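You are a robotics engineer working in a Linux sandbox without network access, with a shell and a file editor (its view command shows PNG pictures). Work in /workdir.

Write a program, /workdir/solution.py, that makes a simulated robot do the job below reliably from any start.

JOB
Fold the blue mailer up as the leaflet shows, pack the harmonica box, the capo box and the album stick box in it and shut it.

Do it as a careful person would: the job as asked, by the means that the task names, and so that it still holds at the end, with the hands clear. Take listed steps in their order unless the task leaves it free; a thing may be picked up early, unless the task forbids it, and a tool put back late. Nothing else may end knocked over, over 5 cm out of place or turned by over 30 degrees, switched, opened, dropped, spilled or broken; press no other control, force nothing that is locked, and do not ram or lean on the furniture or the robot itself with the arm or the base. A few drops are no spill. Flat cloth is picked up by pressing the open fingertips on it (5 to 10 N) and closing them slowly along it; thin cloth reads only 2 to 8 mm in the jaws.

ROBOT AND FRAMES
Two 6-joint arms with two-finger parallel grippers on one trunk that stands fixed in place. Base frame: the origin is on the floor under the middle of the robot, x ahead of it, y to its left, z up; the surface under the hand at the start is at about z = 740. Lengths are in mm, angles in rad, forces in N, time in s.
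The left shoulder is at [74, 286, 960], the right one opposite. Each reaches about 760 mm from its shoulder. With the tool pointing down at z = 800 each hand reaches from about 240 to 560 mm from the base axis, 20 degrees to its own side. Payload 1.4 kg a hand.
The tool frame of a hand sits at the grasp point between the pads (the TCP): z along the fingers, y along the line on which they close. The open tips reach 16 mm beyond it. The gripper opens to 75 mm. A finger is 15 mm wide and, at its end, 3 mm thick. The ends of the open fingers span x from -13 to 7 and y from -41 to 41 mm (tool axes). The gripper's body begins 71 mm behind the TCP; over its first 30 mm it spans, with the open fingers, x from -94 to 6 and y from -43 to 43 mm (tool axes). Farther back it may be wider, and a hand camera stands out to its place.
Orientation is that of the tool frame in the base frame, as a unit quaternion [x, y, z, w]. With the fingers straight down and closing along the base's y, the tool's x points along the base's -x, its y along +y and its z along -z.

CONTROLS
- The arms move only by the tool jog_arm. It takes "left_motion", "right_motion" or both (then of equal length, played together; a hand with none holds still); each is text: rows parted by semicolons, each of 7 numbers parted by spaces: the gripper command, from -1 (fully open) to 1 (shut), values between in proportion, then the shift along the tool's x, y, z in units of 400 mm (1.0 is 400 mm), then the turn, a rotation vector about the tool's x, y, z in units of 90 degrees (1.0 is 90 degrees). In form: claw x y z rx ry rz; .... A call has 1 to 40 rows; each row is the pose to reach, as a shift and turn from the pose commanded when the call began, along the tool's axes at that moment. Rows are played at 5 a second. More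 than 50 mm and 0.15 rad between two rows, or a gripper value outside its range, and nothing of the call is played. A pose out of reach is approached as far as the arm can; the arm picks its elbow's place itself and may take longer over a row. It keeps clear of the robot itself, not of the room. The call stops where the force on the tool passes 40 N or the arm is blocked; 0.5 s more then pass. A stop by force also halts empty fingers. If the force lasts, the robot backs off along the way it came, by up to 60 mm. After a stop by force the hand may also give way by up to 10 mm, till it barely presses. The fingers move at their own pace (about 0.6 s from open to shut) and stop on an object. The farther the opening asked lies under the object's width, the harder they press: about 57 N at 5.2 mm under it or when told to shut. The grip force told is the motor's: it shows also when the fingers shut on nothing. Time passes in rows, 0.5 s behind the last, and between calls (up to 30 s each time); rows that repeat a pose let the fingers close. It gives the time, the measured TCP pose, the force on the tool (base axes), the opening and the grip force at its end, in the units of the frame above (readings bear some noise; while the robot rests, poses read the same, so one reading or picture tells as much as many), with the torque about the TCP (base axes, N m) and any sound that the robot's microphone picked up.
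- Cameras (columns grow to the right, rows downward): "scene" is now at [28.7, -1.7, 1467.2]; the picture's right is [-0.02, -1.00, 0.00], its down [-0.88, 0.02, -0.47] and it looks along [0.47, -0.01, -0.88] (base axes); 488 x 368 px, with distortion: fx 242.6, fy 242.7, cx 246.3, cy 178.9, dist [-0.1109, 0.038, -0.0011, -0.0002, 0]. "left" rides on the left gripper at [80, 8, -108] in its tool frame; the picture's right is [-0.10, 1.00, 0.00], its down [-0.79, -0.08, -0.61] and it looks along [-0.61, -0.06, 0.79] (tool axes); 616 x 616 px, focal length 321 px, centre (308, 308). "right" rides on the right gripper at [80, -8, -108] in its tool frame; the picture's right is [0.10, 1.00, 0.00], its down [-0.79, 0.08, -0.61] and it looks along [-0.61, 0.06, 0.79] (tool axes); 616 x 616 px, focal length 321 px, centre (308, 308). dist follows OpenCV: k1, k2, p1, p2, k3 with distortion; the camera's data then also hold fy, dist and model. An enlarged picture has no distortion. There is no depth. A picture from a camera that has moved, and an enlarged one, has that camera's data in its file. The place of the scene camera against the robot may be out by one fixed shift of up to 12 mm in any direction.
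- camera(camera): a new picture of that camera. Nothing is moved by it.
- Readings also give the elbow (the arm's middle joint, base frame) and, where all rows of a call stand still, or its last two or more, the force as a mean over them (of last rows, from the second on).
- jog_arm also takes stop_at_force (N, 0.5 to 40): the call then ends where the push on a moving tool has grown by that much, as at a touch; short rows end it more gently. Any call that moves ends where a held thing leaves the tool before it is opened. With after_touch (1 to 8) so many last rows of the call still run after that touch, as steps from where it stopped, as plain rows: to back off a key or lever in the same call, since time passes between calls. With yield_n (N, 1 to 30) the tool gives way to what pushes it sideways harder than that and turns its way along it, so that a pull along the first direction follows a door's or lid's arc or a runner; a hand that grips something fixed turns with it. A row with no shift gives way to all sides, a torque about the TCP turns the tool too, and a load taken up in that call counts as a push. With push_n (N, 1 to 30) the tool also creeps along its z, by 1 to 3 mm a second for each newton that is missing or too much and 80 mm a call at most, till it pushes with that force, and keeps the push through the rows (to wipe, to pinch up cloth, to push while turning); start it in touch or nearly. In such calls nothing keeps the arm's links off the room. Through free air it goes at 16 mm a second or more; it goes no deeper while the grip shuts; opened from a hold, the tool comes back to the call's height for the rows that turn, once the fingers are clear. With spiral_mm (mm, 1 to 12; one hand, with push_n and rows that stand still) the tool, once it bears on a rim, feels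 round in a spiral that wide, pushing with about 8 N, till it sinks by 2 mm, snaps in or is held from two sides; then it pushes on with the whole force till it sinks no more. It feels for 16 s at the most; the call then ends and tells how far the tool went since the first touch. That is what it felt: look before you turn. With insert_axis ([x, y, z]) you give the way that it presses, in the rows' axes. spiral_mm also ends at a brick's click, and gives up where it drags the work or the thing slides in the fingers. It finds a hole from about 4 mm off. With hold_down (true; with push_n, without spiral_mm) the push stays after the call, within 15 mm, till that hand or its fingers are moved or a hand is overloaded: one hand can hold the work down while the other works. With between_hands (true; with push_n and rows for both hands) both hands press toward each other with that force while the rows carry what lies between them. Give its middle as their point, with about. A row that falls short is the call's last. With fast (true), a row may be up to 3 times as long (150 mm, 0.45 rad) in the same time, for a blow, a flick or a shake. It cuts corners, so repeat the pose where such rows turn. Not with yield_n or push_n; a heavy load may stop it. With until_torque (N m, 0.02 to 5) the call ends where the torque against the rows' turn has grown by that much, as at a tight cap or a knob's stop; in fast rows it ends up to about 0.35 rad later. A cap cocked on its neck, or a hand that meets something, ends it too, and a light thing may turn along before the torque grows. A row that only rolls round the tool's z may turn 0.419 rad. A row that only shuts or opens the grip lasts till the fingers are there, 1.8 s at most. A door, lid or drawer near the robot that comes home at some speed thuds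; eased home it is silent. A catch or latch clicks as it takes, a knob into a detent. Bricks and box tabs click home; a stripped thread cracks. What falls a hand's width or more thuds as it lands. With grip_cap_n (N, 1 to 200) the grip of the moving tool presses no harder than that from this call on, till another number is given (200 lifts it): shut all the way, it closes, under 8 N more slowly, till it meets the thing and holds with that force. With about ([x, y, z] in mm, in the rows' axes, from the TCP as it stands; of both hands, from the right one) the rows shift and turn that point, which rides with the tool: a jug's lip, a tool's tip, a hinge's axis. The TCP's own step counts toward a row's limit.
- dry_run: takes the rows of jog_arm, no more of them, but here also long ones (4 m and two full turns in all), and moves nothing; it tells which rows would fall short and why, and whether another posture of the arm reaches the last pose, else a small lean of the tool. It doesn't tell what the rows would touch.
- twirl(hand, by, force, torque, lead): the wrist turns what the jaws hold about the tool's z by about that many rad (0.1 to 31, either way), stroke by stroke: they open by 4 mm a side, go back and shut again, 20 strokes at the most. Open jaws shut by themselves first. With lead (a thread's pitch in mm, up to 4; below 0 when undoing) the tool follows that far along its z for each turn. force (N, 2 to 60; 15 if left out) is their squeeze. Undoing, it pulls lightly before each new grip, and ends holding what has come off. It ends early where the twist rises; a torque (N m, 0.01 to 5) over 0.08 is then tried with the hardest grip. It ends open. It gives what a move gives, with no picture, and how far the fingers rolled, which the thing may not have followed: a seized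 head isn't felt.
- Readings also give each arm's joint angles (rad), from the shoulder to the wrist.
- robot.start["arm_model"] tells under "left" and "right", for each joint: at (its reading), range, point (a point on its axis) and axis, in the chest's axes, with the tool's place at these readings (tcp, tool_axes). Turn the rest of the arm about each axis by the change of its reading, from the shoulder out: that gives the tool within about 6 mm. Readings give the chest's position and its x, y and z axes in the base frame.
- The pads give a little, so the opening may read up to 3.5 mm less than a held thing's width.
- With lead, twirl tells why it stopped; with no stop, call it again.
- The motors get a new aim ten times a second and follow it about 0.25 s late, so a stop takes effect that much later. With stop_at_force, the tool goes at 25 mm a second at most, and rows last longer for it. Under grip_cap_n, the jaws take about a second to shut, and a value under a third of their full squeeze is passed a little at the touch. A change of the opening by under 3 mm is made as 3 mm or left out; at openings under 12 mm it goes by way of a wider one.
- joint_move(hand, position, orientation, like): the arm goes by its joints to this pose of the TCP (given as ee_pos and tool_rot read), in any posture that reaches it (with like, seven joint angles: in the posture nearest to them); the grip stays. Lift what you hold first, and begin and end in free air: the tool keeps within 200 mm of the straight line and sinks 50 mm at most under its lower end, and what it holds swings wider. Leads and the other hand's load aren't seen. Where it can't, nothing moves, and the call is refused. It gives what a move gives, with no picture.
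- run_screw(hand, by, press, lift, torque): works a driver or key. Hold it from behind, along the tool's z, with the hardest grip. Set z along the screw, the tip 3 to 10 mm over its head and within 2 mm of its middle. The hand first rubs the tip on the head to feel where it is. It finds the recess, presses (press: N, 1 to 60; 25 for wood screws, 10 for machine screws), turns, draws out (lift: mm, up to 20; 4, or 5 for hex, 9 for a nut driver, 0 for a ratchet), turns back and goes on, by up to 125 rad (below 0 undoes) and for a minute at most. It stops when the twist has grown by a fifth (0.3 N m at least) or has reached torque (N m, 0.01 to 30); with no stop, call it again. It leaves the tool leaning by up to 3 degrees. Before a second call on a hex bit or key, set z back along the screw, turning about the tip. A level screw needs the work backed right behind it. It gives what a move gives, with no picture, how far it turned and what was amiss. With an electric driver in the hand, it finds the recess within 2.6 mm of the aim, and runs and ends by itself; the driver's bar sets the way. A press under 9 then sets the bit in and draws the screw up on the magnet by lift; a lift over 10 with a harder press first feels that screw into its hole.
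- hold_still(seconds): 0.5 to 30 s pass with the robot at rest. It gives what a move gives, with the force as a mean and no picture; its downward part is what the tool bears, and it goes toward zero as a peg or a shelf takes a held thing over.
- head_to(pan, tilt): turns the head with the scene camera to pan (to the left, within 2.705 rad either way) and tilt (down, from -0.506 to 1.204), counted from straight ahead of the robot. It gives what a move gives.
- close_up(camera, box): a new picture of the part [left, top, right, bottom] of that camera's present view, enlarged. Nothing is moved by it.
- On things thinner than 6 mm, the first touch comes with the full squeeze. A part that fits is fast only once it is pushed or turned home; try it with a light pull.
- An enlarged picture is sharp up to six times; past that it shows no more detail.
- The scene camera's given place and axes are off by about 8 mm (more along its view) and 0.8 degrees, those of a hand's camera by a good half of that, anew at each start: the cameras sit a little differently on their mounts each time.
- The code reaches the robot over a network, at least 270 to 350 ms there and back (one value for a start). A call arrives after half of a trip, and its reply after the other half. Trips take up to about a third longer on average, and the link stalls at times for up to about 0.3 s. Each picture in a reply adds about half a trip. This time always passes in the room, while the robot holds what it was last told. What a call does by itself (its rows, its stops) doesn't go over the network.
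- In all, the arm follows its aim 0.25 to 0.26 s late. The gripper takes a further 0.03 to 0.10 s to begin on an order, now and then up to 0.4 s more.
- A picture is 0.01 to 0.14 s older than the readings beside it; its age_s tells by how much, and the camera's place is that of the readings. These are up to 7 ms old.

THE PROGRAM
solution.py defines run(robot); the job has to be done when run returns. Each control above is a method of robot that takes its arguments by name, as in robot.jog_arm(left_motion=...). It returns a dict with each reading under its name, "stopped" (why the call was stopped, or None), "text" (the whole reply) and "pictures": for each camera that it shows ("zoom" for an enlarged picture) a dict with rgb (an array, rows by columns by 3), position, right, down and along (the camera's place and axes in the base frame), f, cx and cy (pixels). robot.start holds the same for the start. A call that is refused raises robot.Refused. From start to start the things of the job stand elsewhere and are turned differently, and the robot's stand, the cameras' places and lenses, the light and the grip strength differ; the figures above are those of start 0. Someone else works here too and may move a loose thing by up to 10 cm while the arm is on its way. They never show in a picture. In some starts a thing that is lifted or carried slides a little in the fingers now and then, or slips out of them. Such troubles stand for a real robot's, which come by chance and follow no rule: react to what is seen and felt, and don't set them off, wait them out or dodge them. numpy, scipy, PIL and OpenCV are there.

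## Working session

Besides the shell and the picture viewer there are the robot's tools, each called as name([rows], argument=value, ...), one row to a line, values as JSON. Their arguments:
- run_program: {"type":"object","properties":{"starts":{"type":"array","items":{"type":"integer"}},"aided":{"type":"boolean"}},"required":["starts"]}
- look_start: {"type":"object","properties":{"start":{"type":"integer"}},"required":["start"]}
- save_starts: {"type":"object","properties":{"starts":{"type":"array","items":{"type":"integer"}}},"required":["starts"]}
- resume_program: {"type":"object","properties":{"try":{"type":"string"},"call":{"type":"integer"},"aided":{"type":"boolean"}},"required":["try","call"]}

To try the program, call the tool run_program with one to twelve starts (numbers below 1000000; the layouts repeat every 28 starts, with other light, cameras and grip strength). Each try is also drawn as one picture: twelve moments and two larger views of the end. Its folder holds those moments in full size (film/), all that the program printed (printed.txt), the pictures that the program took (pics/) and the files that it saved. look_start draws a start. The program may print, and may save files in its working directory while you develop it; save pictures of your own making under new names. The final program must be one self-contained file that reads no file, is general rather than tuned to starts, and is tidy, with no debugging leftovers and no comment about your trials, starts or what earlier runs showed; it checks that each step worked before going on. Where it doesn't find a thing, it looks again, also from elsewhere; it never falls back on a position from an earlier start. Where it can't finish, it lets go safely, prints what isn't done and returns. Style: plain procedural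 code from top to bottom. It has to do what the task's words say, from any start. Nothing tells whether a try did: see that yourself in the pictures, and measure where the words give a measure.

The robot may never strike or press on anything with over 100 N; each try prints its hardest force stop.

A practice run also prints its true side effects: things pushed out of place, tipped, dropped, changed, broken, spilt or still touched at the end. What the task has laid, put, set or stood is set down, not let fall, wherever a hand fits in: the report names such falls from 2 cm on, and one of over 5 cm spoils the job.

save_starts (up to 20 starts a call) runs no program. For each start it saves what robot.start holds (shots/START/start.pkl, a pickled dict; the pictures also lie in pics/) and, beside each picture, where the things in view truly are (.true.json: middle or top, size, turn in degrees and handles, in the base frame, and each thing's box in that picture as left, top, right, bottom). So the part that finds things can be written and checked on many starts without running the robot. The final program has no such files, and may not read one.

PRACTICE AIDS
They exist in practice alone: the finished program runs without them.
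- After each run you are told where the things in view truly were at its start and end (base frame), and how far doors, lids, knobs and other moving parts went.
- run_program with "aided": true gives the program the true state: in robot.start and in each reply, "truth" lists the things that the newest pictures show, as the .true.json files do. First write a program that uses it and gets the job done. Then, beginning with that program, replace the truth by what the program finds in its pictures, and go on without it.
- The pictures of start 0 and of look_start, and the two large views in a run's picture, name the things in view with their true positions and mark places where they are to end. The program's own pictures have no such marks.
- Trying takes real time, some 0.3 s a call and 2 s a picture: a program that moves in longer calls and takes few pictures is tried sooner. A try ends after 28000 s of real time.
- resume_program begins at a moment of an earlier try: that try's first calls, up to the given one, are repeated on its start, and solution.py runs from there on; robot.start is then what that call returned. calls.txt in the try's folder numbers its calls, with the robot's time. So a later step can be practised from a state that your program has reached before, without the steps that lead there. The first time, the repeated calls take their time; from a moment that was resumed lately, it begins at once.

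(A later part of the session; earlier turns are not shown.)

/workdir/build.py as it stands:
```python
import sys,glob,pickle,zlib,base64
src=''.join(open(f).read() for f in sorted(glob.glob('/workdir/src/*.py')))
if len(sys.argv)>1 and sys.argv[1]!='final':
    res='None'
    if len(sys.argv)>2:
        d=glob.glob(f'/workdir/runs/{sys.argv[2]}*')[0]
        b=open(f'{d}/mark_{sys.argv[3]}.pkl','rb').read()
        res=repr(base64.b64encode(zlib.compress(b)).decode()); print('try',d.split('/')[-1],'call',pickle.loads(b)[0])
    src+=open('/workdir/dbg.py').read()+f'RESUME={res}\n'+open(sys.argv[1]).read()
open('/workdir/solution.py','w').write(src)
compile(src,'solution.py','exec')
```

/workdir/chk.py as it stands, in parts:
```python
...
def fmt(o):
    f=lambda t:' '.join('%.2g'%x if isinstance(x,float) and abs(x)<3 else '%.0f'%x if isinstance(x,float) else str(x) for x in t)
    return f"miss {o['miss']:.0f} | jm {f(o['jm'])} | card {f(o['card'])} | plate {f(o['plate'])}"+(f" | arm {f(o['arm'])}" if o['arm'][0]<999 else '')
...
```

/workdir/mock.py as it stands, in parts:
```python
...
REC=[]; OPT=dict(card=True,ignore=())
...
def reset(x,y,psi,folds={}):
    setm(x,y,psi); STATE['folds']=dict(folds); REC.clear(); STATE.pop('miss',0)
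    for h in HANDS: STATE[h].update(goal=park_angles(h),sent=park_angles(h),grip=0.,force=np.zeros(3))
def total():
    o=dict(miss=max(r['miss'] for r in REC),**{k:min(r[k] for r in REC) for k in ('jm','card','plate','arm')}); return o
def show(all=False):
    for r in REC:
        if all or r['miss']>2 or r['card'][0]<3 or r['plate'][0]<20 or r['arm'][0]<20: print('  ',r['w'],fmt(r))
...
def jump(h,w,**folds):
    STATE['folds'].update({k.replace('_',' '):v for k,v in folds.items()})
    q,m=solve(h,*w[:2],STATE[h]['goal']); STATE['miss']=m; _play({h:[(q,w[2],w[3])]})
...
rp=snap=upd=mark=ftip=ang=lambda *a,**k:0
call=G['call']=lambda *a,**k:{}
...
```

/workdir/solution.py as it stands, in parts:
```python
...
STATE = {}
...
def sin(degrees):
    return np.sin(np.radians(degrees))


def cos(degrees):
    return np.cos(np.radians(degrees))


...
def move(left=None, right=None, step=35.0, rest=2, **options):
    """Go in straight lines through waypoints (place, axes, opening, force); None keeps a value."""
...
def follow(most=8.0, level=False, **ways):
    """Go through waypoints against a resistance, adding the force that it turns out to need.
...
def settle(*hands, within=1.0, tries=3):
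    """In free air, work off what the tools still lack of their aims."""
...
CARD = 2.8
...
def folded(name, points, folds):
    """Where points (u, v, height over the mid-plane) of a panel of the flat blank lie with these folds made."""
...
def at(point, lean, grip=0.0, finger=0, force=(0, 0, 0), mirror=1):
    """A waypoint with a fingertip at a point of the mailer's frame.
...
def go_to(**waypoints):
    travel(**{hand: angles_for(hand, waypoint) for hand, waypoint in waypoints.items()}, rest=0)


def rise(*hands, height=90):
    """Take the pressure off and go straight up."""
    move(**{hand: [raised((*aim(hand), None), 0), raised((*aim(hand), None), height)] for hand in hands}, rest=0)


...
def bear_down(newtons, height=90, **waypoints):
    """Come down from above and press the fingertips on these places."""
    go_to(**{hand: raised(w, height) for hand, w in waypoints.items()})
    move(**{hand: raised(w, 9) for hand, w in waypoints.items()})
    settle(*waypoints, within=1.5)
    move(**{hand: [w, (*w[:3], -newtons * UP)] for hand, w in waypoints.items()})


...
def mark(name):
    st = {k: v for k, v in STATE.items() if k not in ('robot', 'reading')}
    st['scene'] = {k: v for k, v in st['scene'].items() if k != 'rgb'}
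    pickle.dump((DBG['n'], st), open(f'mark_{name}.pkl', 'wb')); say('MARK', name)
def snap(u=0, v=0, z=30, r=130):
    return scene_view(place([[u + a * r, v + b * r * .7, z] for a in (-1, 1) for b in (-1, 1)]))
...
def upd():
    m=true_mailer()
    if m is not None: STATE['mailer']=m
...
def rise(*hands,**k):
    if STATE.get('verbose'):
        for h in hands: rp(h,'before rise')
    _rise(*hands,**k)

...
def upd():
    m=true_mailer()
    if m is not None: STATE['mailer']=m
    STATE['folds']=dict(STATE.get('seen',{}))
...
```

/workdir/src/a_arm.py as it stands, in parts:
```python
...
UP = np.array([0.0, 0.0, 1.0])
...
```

```bash
cd /workdir
cp e.py old/e_ear.py; cp runs/033_start0/solution.py old/sol033.py
cat > e.py <<'E'
def side(m=1):
    h='right' if m>0 else 'left'; k=h[0]
    V=(k+'ow',k+'wt',k+'iw',k+'fe',k+'be','fw','bw')
    S=lambda u,z,T,p,g,F=(0,0,0),v=-8: at((u,v,z),(-90,-T,p),g,-1,F,m)
    go_to(**{h:S(275,70,52,8,40)}); move(**{h:S(262,8,52,8,40)}); settle(h); move(**{h:[S(262,5,52,8,40),S(235,5,52,8,40)]},step=10); rp(h,'under')
    A=lambda a,F=0,r=131: S(103.3+r*cos(a),1.4+r*sin(a),52,np.interp(a,[10,70],[8,27]),40,F*np.array([-sin(a),0,cos(a)]))
    STATE['verbose']=V
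    follow(3,**{h:[A(a,min(a/30,1.2)) for a in (14,28,42,56,70,84,96,108,108)]}); STATE['verbose']=0
    call('hold_still',seconds=6); snap(60*m,0,50,150); rp(h)
    move(**{h:[A(90),A(70),A(58),S(215,115,52,27,40),S(215,62,55,25,50)]}); rp(h,'outside')
    mark(k+'up')
    STATE['verbose']=V
    follow(4,**{h:[S(u,62,55,25,50,(-F,0,0)) for u,F in ((170,0),(150,1),(130,1.5),(116,2),(107,2.5))]})
    follow(4,**{h:[S(106,60,T,25,50,(-2,0,-1)) for T in (42,30,15,0)]}); snap(60*m,0,50,150)
    follow(4,**{h:[S(106,z,0,25,50,(-1,0,-1)) for z in (45,30)]})
    for g in (40,30,22,15):
        move(**{h:S(105.5,30,0,25,g)},rest=3); rp(h,g)
    STATE['verbose']=0
    move(**{h:(S(105.5,30,0,25,9.6)[0],None,0.0)},rest=8,grip_cap_n=25); rp(h,'shut'); snap(60*m,0,50,150)
    move(**{h:(None,None,0.0)},rest=8,grip_cap_n=200); rp(h,'hard')
    move(**{h:(None,None,30.0)},rest=4); rp(h,'open'); rise(h,height=70); move(**{h:S(220,110,0,25,30)}); rp(h,'away')
def experiment():
    upd()
    o=(0,35,10); P=lambda z,F=0: at((*folded('right back ear',[143,120,0],STATE['folds'])[:1],36,z),o,force=(0,0,-F))
    go_to(right=P(100)); settle('right'); STATE['verbose']=('bw','rbe')
    follow(4,right=[P(72,1),P(64,3),P(58,4)]); STATE['verbose']=0
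    move(right=[P(100),at((200,0,100),o)]); rp('right','pressed')
    rise('left',height=12); upd(); bear_down(18,14,left=at((-62,-5,CARD),(180,0,30))); upd()
    side()
    snap(30,0,50,190)
    mark('side')
E
cat > t.py <<'E'
from mock import *
import mock
exec(open('e.py').read())
reset(419,168,8,{'back':80,'front':78,'left wing':27,'left inner':17,'right inner':22,'right front ear':81,'right back ear':78})
jump('left',at((5,0,CARD),(180,0,30))); jump('right',at((190,0,70),(-90,-50,20))); REC.clear()
OPT['ignore']=('right front ear','right back ear','right inner')
experiment(); show(); print(fmt(total()))
E
python3 t.py; python3 build.py e.py 034 ears
```

```text
   experiment:25 miss 0 | jm 0.9 5 | card 17 body right wing | plate 141 cam | arm 2.9 body body
   follow:272 miss 0 | jm 1.1 6 | card 33 body right front ear | plate 183 body | arm 1.4 body fing
   follow:272 miss 0 | jm 1.1 6 | card 25 body right front ear | plate 182 body | arm 1.1 body body
   follow:272 miss 0 | jm 1.1 6 | card 19 body right front ear | plate 181 j5 | arm 0.94 body body
   experiment:27 miss 0 | jm 1 6 | card 33 tip right wing | plate 166 body | arm 1.3 body body
miss 0 | jm 0.64 5 | card 12 body left wing | plate 92 cam* | arm 0.94 body body
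try 034_start0 call 239
```

```bash
cd /workdir; python3 - <<'E'
s=open('e.py').read()
l="    rise('left',height=12); upd(); bear_down(18,14,left=at((-62,-5,CARD),(180,0,30))); upd()\n"
s=s.replace(l,'').replace("    upd()\n    o=(0,35,10)",l+"    o=(0,35,18)")
open('e.py','w').write(s)
E
python3 t.py; python3 build.py e.py 034 ears
```

```text
miss 0 | jm 0.64 5 | card 12 body left wing | plate 92 cam* | arm 44 body fing
try 034_start0 call 239
```

resume_program(try="034_start0", call=239, aided=true)

```text
start 0: the program ran to its end; ended at 615 s after 55 calls; force stops 0; side effects: band mailer is still touched; picture: runs/035_start0/film.png
truly, at the start (base frame, mm): blue mailer middle [405.0, 129.0, 741.0], turned -77.0 degrees; harmonica box middle [435.0, -346.0, 756.0], turned 162.0 degrees; blue mailer inside top [409.0, 130.0, 743.0], turned -77.0 degrees; capo box middle [457.0, -277.0, 756.0], turned 162.0 degrees; album stick box middle [479.0, -209.0, 756.0], turned 162.0 degrees; blue mailer front wall middle [312.0, 107.0, 741.0], turned to 0.0 degrees (shut 90.0, open 0.0); blue mailer right front ear middle [342.0, -15.0, 741.0], turned to -0.0 degrees (shut 90.0, open 0.0); order board middle [457.0, -277.0, 744.0], turned 162.0 degrees; blue mailer right inner wall middle [455.0, -84.0, 741.0], turned to 0.0 degrees (shut 90.0, open 0.0); blue mailer right wall top middle [446.0, -46.0, 741.0], turned to 0.0 degrees (shut 90.0, open 0.0); blue mailer left front ear middle [284.0, 231.0, 741.0], turned to -0.0 degrees (shut 90.0, open 0.0); blue mailer right outer wall middle [437.0, -7.0, 741.0], turned to -0.0 degrees (shut 90.0, open 0.0); blue mailer left outer wall middle [373.0, 265.0, 741.0], turned to -0.0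 degrees (shut 90.0, open 0.0); blue mailer back wall middle [498.0, 151.0, 741.0], turned to -0.0 degrees (shut 90.0, open 0.0); blue mailer right back ear middle [525.0, 28.0, 741.0], turned to 0.0 degrees (shut 90.0, open 0.0); blue mailer left wall top middle [364.0, 304.0, 741.0], turned to 0.0 degrees (shut 90.0, open 0.0)
truly, at the end (base frame, mm): blue mailer middle [421.0, 130.0, 741.0], turned -85.0 degrees; harmonica box middle [435.0, -346.0, 756.0], turned 162.0 degrees; blue mailer inside top [425.0, 130.0, 743.0], turned -85.0 degrees; capo box middle [457.0, -277.0, 756.0], turned 162.0 degrees; album stick box middle [479.0, -209.0, 756.0], turned 162.0 degrees; blue mailer left outer wall middle [409.0, 269.0, 742.0], turned to 0.4 degrees (shut 90.0, open 0.0); blue mailer right inner wall middle [431.0, 6.0, 832.0], turned to 66.1 degrees (shut 90.0, open 0.0); blue mailer right wall top middle [433.0, -18.0, 804.0], turned to 14.9 degrees (shut 90.0, open 0.0); blue mailer left front ear middle [343.0, 250.0, 776.0], turned to -0.6 degrees (shut 90.0, open 0.0); blue mailer left back ear middle [485.0, 262.0, 773.0], turned to -0.7 degrees (shut 90.0, open 0.0); blue mailer left wall top middle [405.0, 309.0, 742.0], turned to 0.8 degrees (shut 90.0, open 0.0); blue mailer front wall middle [354.0, 124.0, 777.0], turned to 76.3 degrees (shut 90.0, open 0.0); blue mailer back wall middle [496.0, 136.0, 774.0], turned to 63.3 degrees (shut 90.0, open 0.0); blue mailer right outer wall middle [432.0, 5.0, 771.0], turned to 53.7 degrees (shut 90.0, open 0.0); blue mailer right lid wing middle [549.0, 21.0, 858.0], turned to -1.2 degrees (shut 90.0, open 0.0); blue mailer right back ear middle [481.0, 29.0, 785.0], turned to 78.5 degrees (shut 90.0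, open 0.0)
truly, parts that move: blue mailer front wall turns from 90 (shut) to 0 (open) degrees: 0 at the start, 0 to 87 on the way, 76.3 at the end; blue mailer right front ear turns from 90 (shut) to 0 (open) degrees: -0 at the start, -0.7 to 137.3 on the way, 90.4 at the end; blue mailer right inner wall turns from 90 (shut) to 0 (open) degrees: 0 at the start, 0 to 119.2 on the way, 66.1 at the end; blue mailer right wall top turns from 90 (shut) to 0 (open) degrees: 0 at the start, 0 to 31.6 on the way, 14.9 at the end; blue mailer left front ear turns from 90 (shut) to 0 (open) degrees: -0 at the start, -0.7 to -0 on the way, -0.6 at the end; blue mailer right outer wall turns from 90 (shut) to 0 (open) degrees: -0 at the start, -0 to 95.9 on the way, 53.7 at the end; blue mailer left outer wall turns from 90 (shut) to 0 (open) degrees: -0 at the start, -0 to 2.4 on the way, 0.4 at the end; blue mailer back wall turns from 90 (shut) to 0 (open) degrees: -0 at the start, -0 to 75.2 on the way, 63.3 at the end
```

```bash
cd /workdir; cat $(ls -d runs/* | tail -1)/out.txt; ls $(ls -d runs/* | tail -1)/pics | tail -6
```

```text
[250]     r tip [109  34  72] lack [-1  2  0] ff [ 0.  0. -1.] op 0 bw=63 rbe=81
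[251]     r tip [103  40  74] lack [  6  -4 -10] ff [-0.2  0.5 -3.4] op 0 bw=58 rbe=87
[252]     r tip [98 45 74] lack [ 10  -9 -16] ff [-0.1  0.9 -5.5] op 0 bw=53 rbe=94
[253] pressed r tip [200.   -1.3 103.8] err [ 0.  -1.3  3.8] F [-1  1 -1] op 0  | bw=60 fw=78 rbe=78 rfe=81 riw=22
[259] under r tip [222.8  -8.2  23.6] err [ 0.7 -0.2  2.1] F [0 1 0] op 40  | bw=60 fw=78 rbe=78 rfe=81 riw=22
[260]     r tip [218  -7  53] lack [ 0 -1 -4] ff [-0.1 -0.   0.5] op 40 bw=60 fw=78 rbe=78 rfe=81 riw=25 row=6 rwt=2
[261]     r tip [207 -11  79] lack [-1  3  0] ff [-0.7  0.1  0.2] op 40 bw=60 fw=78 rbe=78 rfe=81 riw=32 row=13 rwt=6
[262]     r tip [188 -10 107] lack [ 0  2 -1] ff [-1.5  0.6  0. ] op 40 bw=60 fw=78 rbe=78 rfe=81 riw=35 row=25 rwt=7
[263]     r tip [163  -9 128] lack [ 0  1 -1] ff [-2.1  1.1 -0.6] op 40 bw=60 fw=78 rbe=78 rfe=81 riw=37 row=38 rwt=8
[264]     r tip [135  -7 142] lack [ 0 -1 -1] ff [-2.5  1.4 -1.1] op 40 bw=60 fw=78 rbe=78 rfe=81 riw=38 row=51 rwt=8
[265]     r tip [104  -7 144] lack [ 0 -1  4] ff [-2.5  1.3 -1.5] op 40 bw=60 fw=78 rbe=78 rfe=82 riw=38 row=65 rwt=8
[266]     r tip [ 77  -7 145] lack [ 0 -1  3] ff [-2.   0.7 -1. ] op 40 bw=60 fw=78 rbe=82 rfe=86 riw=38 row=78 rwt=8
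[267]     r tip [ 49  -8 141] lack [0 0 1] ff [-1.4  0.2 -0.7] op 40 bw=60 fw=78 rbe=89 rfe=89 riw=38 row=90 rwt=8
[268]     r tip [ 50  -9 140] lack [0 1 2] ff [-1.2  0.1 -0.5] op 40 bw=60 fw=78 rbe=90 rfe=90 riw=37 row=90 rwt=8
[270] r tip [ 49.   -7.8 141.2] err [-0.9  0.2 -1.3] F [ 2 -2  1] op 40  | bw=60 fw=78 rbe=90 rfe=90 riw=37 row=90 rwt=8
[271] outside r tip [201.  -13.4  75.5] err [ 0.9 -5.4 -7.8] F [0 0 0] op 50  | bw=60 fw=78 rbe=78 rfe=81 riw=22 row=50
[271] MARK rup
[272]     r tip [158  -8  80] lack [-3  0  3] ff [0. 0. 0.] op 50 bw=60 fw=78 rbe=78 rfe=82 riw=23 row=64 rwt=2
[273]     r tip [132  -9  86] lack [ 3  1 -2] ff [-1.4 -0.   0.2] op 50 bw=60 fw=78 rbe=82 rfe=86 riw=23 row=78 rwt=2
[274]     r tip [111  -9  87] lack [ 4  1 -4] ff [-1.5  0.1  0. ] op 50 bw=60 fw=78 rbe=88 rfe=89 riw=25 row=87 rwt=3
[275]     r tip [100  -8  85] lack [ 1  0 -1] ff [-1.7  0.3 -0.3] op 50 bw=60 fw=78 rbe=90 rfe=90 riw=31 row=90 rwt=6
[276]     r tip [92 -7 85] lack [ 0 -1 -2] ff [-2.   0.3 -0.4] op 50 bw=60 fw=78 rbe=94 rfe=100 riw=35 row=92 rwt=8
[277]     r tip [82 -3 88] lack [  4  -5 -10] ff [-2.  0. -1.] op 50 bw=60 fw=78 rbe=98 rfe=111 riw=41 row=94 rwt=10
[278]     r tip [78 -3 81] lack [ 5 -5 -8] ff [-2. -0. -2.] op 50 bw=60 fw=77 rbe=102 rfe=123 riw=51 row=96 rwt=14
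[279]     r tip [77 -4 68] lack [ 4 -4 -1] ff [-1.6 -0.2 -2.5] op 50 bw=60 fw=75 rbe=100 rfe=111 riw=79 row=95 rwt=15
[280]     r tip [77 -5 61] lack [ 3 -3 -1] ff [-1.  -0.8 -2.1] op 50 bw=60 fw=75 rbe=96 rfe=101 riw=100 row=93 rwt=13
[282]     r tip [79 -6 51] lack [ 1 -2 -6] ff [-1. -0. -1.] op 50 bw=60 fw=75 rbe=93 rfe=96 riw=111 row=92 rwt=12
[283]     r tip [80 -5 41] lack [  0  -3 -11] ff [-1.1  0.1 -1.8] op 50 bw=61 fw=75 rbe=90 rfe=90 riw=119 row=90 rwt=12
[284] 40 r tip [84.2 -4.2 42.3] err [-0.3  3.8 12.3] F [1 1 3] op 41  | bw=61 fw=75 rbe=90 rfe=90 riw=115 row=90 rwt=22
[285] 30 r tip [87.3 -3.6 42.9] err [-2.2  4.4 12.9] F [1 0 2] op 36  | bw=61 fw=75 rbe=90 rfe=90 riw=114 row=90 rwt=27
[286] 22 r tip [88.9 -2.9 42.9] err [-4.6  5.1 12.9] F [-1  1  3] op 34  | bw=62 fw=75 rbe=90 rfe=90 riw=114 row=90 rwt=28
[287] 15 r tip [89.7 -3.1 43.3] err [-7.3  4.9 13.3] F [-1  2  2] op 32  | bw=62 fw=76 rbe=90 rfe=91 riw=114 row=90 rwt=30
[288] shut r tip [89.6 -2.8 43.5] err [-10.1   5.3  13.5] F [0 1 2] op 34  | bw=62 fw=76 rbe=90 rfe=90 riw=112 row=90 rwt=30
[290] hard r tip [90.6 -3.1 43.8] err [-9.1  4.9 13.8] F [0 1 1] op 30  | bw=62 fw=76 rbe=90 rfe=91 riw=114 row=90 rwt=31
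[291] open r tip [90.6 -3.1 43.8] err [-9.1  4.9 13.8] F [0 0 0] op 30  | bw=63 fw=76 rbe=90 rfe=91 riw=114 row=90 rwt=32
[293] away r tip [203.5  -0.1 122.6] err [-0.5  7.9 12.6] F [0 2 0] op 30  | bw=63 fw=76 rbe=78 riw=66 row=54 rwt=15 | off [ 39 -12  -1] tilt 0
[294] MARK side
334_zoom.json
334_zoom.png
343_zoom.json
343_zoom.png
348_zoom.json
348_zoom.png
```

```bash
cd /workdir
cat > e.py <<'E'
def ear(end,top,m=1):
    t=-1 if end=='front' else 1
    h='right' if m>0 else 'left'
    name=f'{h} {end} ear'
    def E(a,r=45,F=0,lift=0):
        lean=(-90,-44,np.interp(a,[0,60,130],[12,27,38] if t>0 else [24,20,10]))
        off=np.interp(a,[20,90],[8,3])
        p=folded(name,[m*(100+r),t*(59+np.interp(a,[70,135],[28,9])),-off],{end:np.interp(a,[0,30],[STATE['folds'][end],87]),name:a})*[m,1,1]
        return at(p+lift*UP,lean,force=F*np.array([-sin(a),-t*cos(a),-0.3*(a>75)]),mirror=m)
    go_to(**{h:E(-8,85,0,40)})
    move(**{h:[E(-10,75),E(-17,47)]}); settle(h); rp(h,'behind ear')
    STATE['verbose']=(end[0]+'w',h[0]+end[0]+'e')
    follow(4,**{h:[E(a,45,np.clip(a/12,0,2.5)) for a in (5,18,32,46,60,75,90,105,118,130,top,top)]}); STATE['verbose']=0
    call('hold_still',seconds=7)
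    move(**{h:[E(110,45,1),E(90),E(70),E(50,50,0,10),at((190,0,70),(-90,-50,20),mirror=m)]}); rp(h,'out')
def side(m=1):
    h='right' if m>0 else 'left'; k=h[0]
    V=(k+'ow',k+'wt',k+'iw',k+'fe',k+'be','fw','bw')
    S=lambda u,z,T,p,g,F=(0,0,0),v=-8: at((u,v,z),(-90,-T,p),g,-1,F,m)
    go_to(**{h:S(275,70,52,8,40)}); move(**{h:S(262,8,52,8,40)}); settle(h); move(**{h:[S(262,5,52,8,40),S(235,5,52,8,40)]},step=10)
    A=lambda a,F=0,r=131: S(103.3+r*cos(a),1.4+r*sin(a),52,np.interp(a,[10,70],[8,27]),40,F*np.array([-sin(a),0,cos(a)]))
    move(**{h:[A(a,min(a/30,1.2)) for a in (14,28,42,56,70,84,96,108)]},step=12); rp(h,'up')
    call('hold_still',seconds=5)
    move(**{h:[A(90),A(70),A(58),S(215,115,52,27,40),S(215,62,55,25,55)]}); rp(h,'outside')
    mark(k+'up')
    move(**{h:[S(u,62,55,25,55,(-F,0,0)) for u,F in ((170,0),(150,1),(130,1.5),(116,2),(108,2))]},step=12)
    STATE['verbose']=V
    follow(4,**{h:[S(107,z,T,25,g,(-1.5,0,-1)) for z,T,g in ((60,42,58),(56,30,58),(48,24,58),(38,24,58),(30,24,56))]})
    STATE['verbose']=0
    for g,T in ((46,21),(36,16),(27,11),(19,6),(13,2)):
        move(**{h:S(105.5,28,T,25,g)},rest=3,step=3); rp(h,g)
    move(**{h:(S(105.5,28,0,25,9.6)[0],None,0.0)},rest=8,grip_cap_n=25); rp(h,'shut'); snap(60*m,0,50,150)
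    move(**{h:(None,None,0.0)},rest=8,grip_cap_n=200); rp(h,'hard')
    mark(k+'squeezed')
    move(**{h:(None,None,20.0)},rest=4); rp(h,'open'); move(**{h:S(125,30,0,25,65)});  rp(h,'open'); rise(h,height=70); move(**{h:S(220,110,0,25,60)}); rp(h,'away')
def experiment():
    STATE['seen']={'back':72.5,'front':84}
    rise('left',height=12); upd(); bear_down(22,14,left=at((5,-3,CARD),(180,0,30))); upd()
    ear('back',138); upd()
    ear('front',138); upd()
    rise('left',height=12); upd(); bear_down(18,14,left=at((-62,-5,CARD),(180,0,30))); upd()
    mark('ears')
    side()
    snap(30,0,50,190)
    mark('side')
E
cat > t.py <<'E'
from mock import *
import mock
exec(open('e.py').read())
reset(418,170,7,{'back':84,'front':84,'left wing':27,'left inner':17,'right inner':22})
jump('left',at((-55,-5,CARD),(180,0,28))); jump('right',at((220,-80,95),(0,10,40))); REC.clear()
OPT['ignore']=('right front ear','right back ear','right inner')
def mark(n): STATE['folds'].update({'right front ear':83,'right back ear':83})
experiment(); show(); print(fmt(total()))
E
python3 t.py; python3 build.py e.py 033 front
```

```text
miss 0 | jm 0.65 5 | card 5 body right wing | plate 35 cam | arm 37 body body
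try 033_start0 call 193
```

resume_program(try="033_start0", call=193, aided=true)

```text
start 0: the program ran to its end; ended at 584 s after 77 calls; force stops 0; side effects: band mailer is still touched; band mailer left dust is still touched; picture: runs/036_start0/film.png
truly, at the start (base frame, mm): blue mailer middle [405.0, 129.0, 741.0], turned -77.0 degrees; harmonica box middle [435.0, -346.0, 756.0], turned 162.0 degrees; blue mailer inside top [409.0, 130.0, 743.0], turned -77.0 degrees; capo box middle [457.0, -277.0, 756.0], turned 162.0 degrees; album stick box middle [479.0, -209.0, 756.0], turned 162.0 degrees; blue mailer front wall middle [312.0, 107.0, 741.0], turned to 0.0 degrees (shut 90.0, open 0.0); blue mailer right front ear middle [342.0, -15.0, 741.0], turned to -0.0 degrees (shut 90.0, open 0.0); order board middle [457.0, -277.0, 744.0], turned 162.0 degrees; blue mailer right inner wall middle [455.0, -84.0, 741.0], turned to 0.0 degrees (shut 90.0, open 0.0); blue mailer right wall top middle [446.0, -46.0, 741.0], turned to 0.0 degrees (shut 90.0, open 0.0); blue mailer left front ear middle [284.0, 231.0, 741.0], turned to -0.0 degrees (shut 90.0, open 0.0); blue mailer right outer wall middle [437.0, -7.0, 741.0], turned to -0.0 degrees (shut 90.0, open 0.0); blue mailer left outer wall middle [373.0, 265.0, 741.0], turned to -0.0 degrees (shut 90.0, open 0.0); blue mailer back wall middle [498.0, 151.0, 741.0], turned to -0.0 degrees (shut 90.0, open 0.0); blue mailer right back ear middle [525.0, 28.0, 741.0], turned to 0.0 degrees (shut 90.0, open 0.0); blue mailer left wall top middle [364.0, 304.0, 741.0], turned to 0.0 degrees (shut 90.0, open 0.0)
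truly, at the end (base frame, mm): blue mailer middle [430.0, 170.0, 741.0], turned -84.0 degrees; harmonica box middle [435.0, -346.0, 756.0], turned 162.0 degrees; blue mailer inside top [434.0, 170.0, 743.0], turned -84.0 degrees; capo box middle [457.0, -277.0, 756.0], turned 162.0 degrees; album stick box middle [479.0, -209.0, 756.0], turned 162.0 degrees; blue mailer right inner wall middle [446.0, 26.0, 826.0], turned to 57.5 degrees (shut 90.0, open 0.0); blue mailer left outer wall middle [414.0, 309.0, 742.0], turned to 0.1 degrees (shut 90.0, open 0.0); blue mailer right wall top middle [448.0, 10.0, 792.0], turned to 21.5 degrees (shut 90.0, open 0.0); blue mailer left front ear middle [351.0, 288.0, 776.0], turned to -0.7 degrees (shut 90.0, open 0.0); blue mailer left back ear middle [482.0, 303.0, 776.0], turned to -0.7 degrees (shut 90.0, open 0.0); blue mailer front wall middle [365.0, 163.0, 777.0], turned to 80.8 degrees (shut 90.0, open 0.0); blue mailer back wall middle [496.0, 177.0, 777.0], turned to 77.4 degrees (shut 90.0, open 0.0); blue mailer left wall top middle [410.0, 348.0, 742.0], turned to -1.1 degrees (shut 90.0, open 0.0); blue mailer right outer wall middle [444.0, 39.0, 765.0], turned to 40.6 degrees (shut 90.0, open 0.0); blue mailer right lid wing middle [532.0, 61.0, 868.0], turned to -1.2 degrees (shut 90.0, open 0.0); blue mailer right front ear middle [403.0, 64.0, 780.0], turned to 85.8 degrees (shut 90.0, open 0.0)
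truly, parts that move: blue mailer front wall turns from 90 (shut) to 0 (open) degrees: 0 at the start, 0 to 95.1 on the way, 80.8 at the end; blue mailer right front ear turns from 90 (shut) to 0 (open) degrees: -0 at the start, -0.7 to 145.7 on the way, 85.8 at the end; blue mailer right inner wall turns from 90 (shut) to 0 (open) degrees: 0 at the start, 0 to 124.3 on the way, 57.5 at the end; blue mailer right wall top turns from 90 (shut) to 0 (open) degrees: 0 at the start, 0 to 54 on the way, 21.5 at the end; blue mailer left front ear turns from 90 (shut) to 0 (open) degrees: -0 at the start, -0.7 to -0 on the way, -0.7 at the end; blue mailer right outer wall turns from 90 (shut) to 0 (open) degrees: -0 at the start, -0 to 94.1 on the way, 40.6 at the end; blue mailer left outer wall turns from 90 (shut) to 0 (open) degrees: -0 at the start, -0 to 0.1 on the way, 0.1 at the end; blue mailer back wall turns from 90 (shut) to 0 (open) degrees: -0 at the start, -0 to 79 on the way, 77.4 at the end
```

```bash
cd /workdir; cat $(ls -d runs/* | tail -1)/out.txt; ls $(ls -d runs/* | tail -1)/pics | tail -4
```

```text
[203] behind ear r tip [142.9  85.9  19.4] err [ 0.3 -2.  -2.2] F [-2  4  0] op 0  | bw=72 fw=84 riw=22
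[204]     r tip [148  67  21] lack [-3  3  6] ff [-0.  -0.4  0. ] op 0 bw=74 rbe=9
[205]     r tip [147  50  25] lack [-2  7  5] ff [-0.7 -1.3  0.5] op 0 bw=79 rbe=23
[206]     r tip [138  36  30] lack [4 6 0] ff [-1.9 -1.2  0.6] op 0 bw=79 rbe=43
[207]     r tip [132  30  34] lack [ 4  2 -3] ff [-2.  -0.1  0.4] op 0 bw=79 rbe=53
[208]     r tip [124  27  37] lack [ 3 -2 -6] ff [-2.2  0.7 -0. ] op 0 bw=79 rbe=65
[209]     r tip [114  23  36] lack [ 2 -5 -6] ff [-2.2  1.2 -0.4] op 0 bw=79 rbe=78
[210]     r tip [104  15  21] lack [-1  0  5] ff [-2.1  1.5 -1.5] op 0 bw=79 rbe=90
[211]     r tip [93 18 20] lack [-2 -2  2] ff [-1.5  1.5 -0.5] op 0 bw=78 rbe=103
[212]     r tip [84 26 22] lack [-3 -7 -4] ff [-1.1  1.6 -0.1] op 0 bw=78 rbe=117
[213]     r tip [75 26 15] lack [-2 -3 -1] ff [-1.1  1.5 -0.3] op 0 bw=75 rbe=127
[214]     r tip [72 30 13] lack [-3 -3 -1] ff [-1.2  1.6 -0.4] op 0 bw=74 rbe=137
[215]     r tip [67 30 15] lack [ 2 -3 -3] ff [-1.7  1.5 -0.6] op 0 bw=74 rbe=141
[217] out r tip [191.9   1.6  71.3] err [1.9 1.6 1.3] F [ 0  2 -1] op 0  | bw=74 fw=84 rbe=84 riw=22
[222] behind ear r tip [143.9 -84.6  26.4] err [ 1.3 -1.4 -0.7] F [-1  1 -1] op 0  | bw=74 fw=84 rbe=84 riw=22
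[223]     r tip [144 -66  28] lack [2 1 1] ff [-0.   0.4  0. ] op 0 fw=88 rfe=9
[224]     r tip [144 -53  29] lack [ 1 -2  1] ff [0.1 1.3 0.5] op 0 fw=93 rfe=17
[225]     r tip [139 -47  30] lack [2 4 0] ff [-0.2  1.5  1. ] op 0 fw=95 rfe=25
[226]     r tip [138 -47  23] lack [-2 15  8] ff [-0.3  1.5  1. ] op 0 fw=95 rfe=26
[227]     r tip [121 -14  44] lack [  6 -10 -12] ff [-1.3  2.5  0.9] op 0 fw=91 rfe=68
[228]     r tip [116  -9  33] lack [-1 -9 -3] ff [-1.   1.2  0.1] op 0 fw=88 rfe=74
[229]     r tip [105 -17  21] lack [-2  1  5] ff [-0.9 -0.4 -0.5] op 0 fw=86 rfe=87
[230]     r tip [ 91 -18  19] lack [0 3 2] ff [-0.8 -1.1  0.1] op 0 fw=84 rfe=107
[231]     r tip [ 82 -21  16] lack [-1  3  2] ff [-0.5 -1.5  0.3] op 0 fw=82 rfe=120
[232]     r tip [ 74 -25  13] lack [-1  2  1] ff [-0.4 -1.6  0.3] op 0 fw=82 rfe=133
[233]     r tip [ 69 -33  10] lack [-1  6  2] ff [-0.3 -1.6  0.2] op 0 fw=81 rfe=146
[234]     r tip [ 70 -33   9] lack [-1  5  3] ff [-0.6 -1.  -0. ] op 0 fw=81 rfe=145
[236] out r tip [192.6   4.4  73.9] err [2.6 4.4 3.9] F [ 0  0 -1] op 0  | bw=74 fw=80 rbe=84 rfe=86 riw=22
[242] MARK ears
[249] up r tip [ 47.5  -7.9 144.2] err [-2.4  0.1  1.7] F [ 2 -2  1] op 40  | bw=74 fw=80 rfe=89 riw=37 row=90 rwt=8
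[251] outside r tip [199.2 -14.3  78. ] err [ 0.5 -6.3 -7.4] F [0 0 0] op 55  | bw=74 fw=80 rbe=84 rfe=86 riw=22 row=49
[251] MARK rup
[253]     r tip [81 -4 89] lack [ 3 -4 -9] ff [-1.5  0.  -1. ] op 58 bw=74 fw=80 rbe=99 rfe=106 riw=43 row=93 rwt=11
[254]     r tip [76 -3 79] lack [ 5 -5 -8] ff [-1.5  0.  -1.8] op 58 bw=74 fw=80 rbe=104 rfe=119 riw=56 row=94 rwt=14
[255]     r tip [78 -4 60] lack [ 2 -4  0] ff [-1.3 -0.2 -2.4] op 58 bw=73 fw=80 rbe=99 rfe=105 riw=85 row=93 rwt=14
[256]     r tip [ 80 -11  45] lack [0 3 5] ff [-0.7 -0.9 -1.8] op 58 bw=73 fw=80 rbe=91 rfe=90 riw=104 row=90 rwt=13
[257]     r tip [ 80 -11  42] lack [0 3 0] ff [-0.4 -1.  -1.1] op 55 bw=73 fw=80 rbe=91 rfe=90 riw=111 row=90 rwt=11
[258] 46 r tip [83.9 -9.8 37.9] err [ 0.8 -1.8  1.3] F [ 2 -3  2] op 46  | bw=73 fw=80 rbe=90 rfe=90 riw=120 row=90 rwt=12
[259] 36 r tip [87.  -9.1 36.2] err [-0.2 -1.1  3. ] F [ 3 -3  2] op 37  | bw=74 fw=80 rbe=89 rfe=90 riw=117 row=90 rwt=24
[260] 27 r tip [89.5 -9.4 34.7] err [-1.8 -1.4  4. ] F [ 3 -3  2] op 31  | bw=74 fw=80 rbe=89 rfe=90 riw=116 row=90 rwt=34
[261] 19 r tip [93.5 -8.8 33.2] err [-1.6 -0.8  4.1] F [ 2 -3  2] op 23  | bw=75 fw=80 rbe=90 rfe=90 riw=117 row=90 rwt=42
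[262] 13 r tip [96.6 -9.2 32.2] err [-1.4 -1.2  3.9] F [ 2 -2  2] op 17  | bw=76 fw=80 rbe=90 rfe=90 riw=119 row=90 rwt=49
[263] shut r tip [96.7 -8.1 33. ] err [-2.4 -0.1  5. ] F [-1  1  3] op 18  | bw=76 fw=80 rbe=90 rfe=90 riw=117 row=90 rwt=49
[265] hard r tip [101.4  -7.5  33.3] err [2.2 0.5 5.3] F [-2  1  1] op 9  | bw=78 fw=81 rbe=90 rfe=90 riw=124 row=90 rwt=54
[265] MARK rsqueezed
[266] open r tip [96.3 -7.  33.9] err [-2.8  1.   5.9] F [-1  0  2] op 22  | bw=78 fw=81 rbe=90 rfe=90 riw=121 row=90 rwt=41
[267] open r tip [86.  -3.2 34.7] err [-5.5  4.9  4.7] F [ 2 -2  1] op 65  | bw=78 fw=81 rbe=89 rfe=89 riw=101 row=88 rwt=35
[269] away r tip [190.4  -8.8 112.2] err [ 1.4 -0.8  2.2] F [-2  2  0] op 60  | bw=77 fw=81 rfe=86 riw=58 row=41 rwt=22
[270] MARK side
316_zoom.json
316_zoom.png
322_zoom.json
322_zoom.png
```

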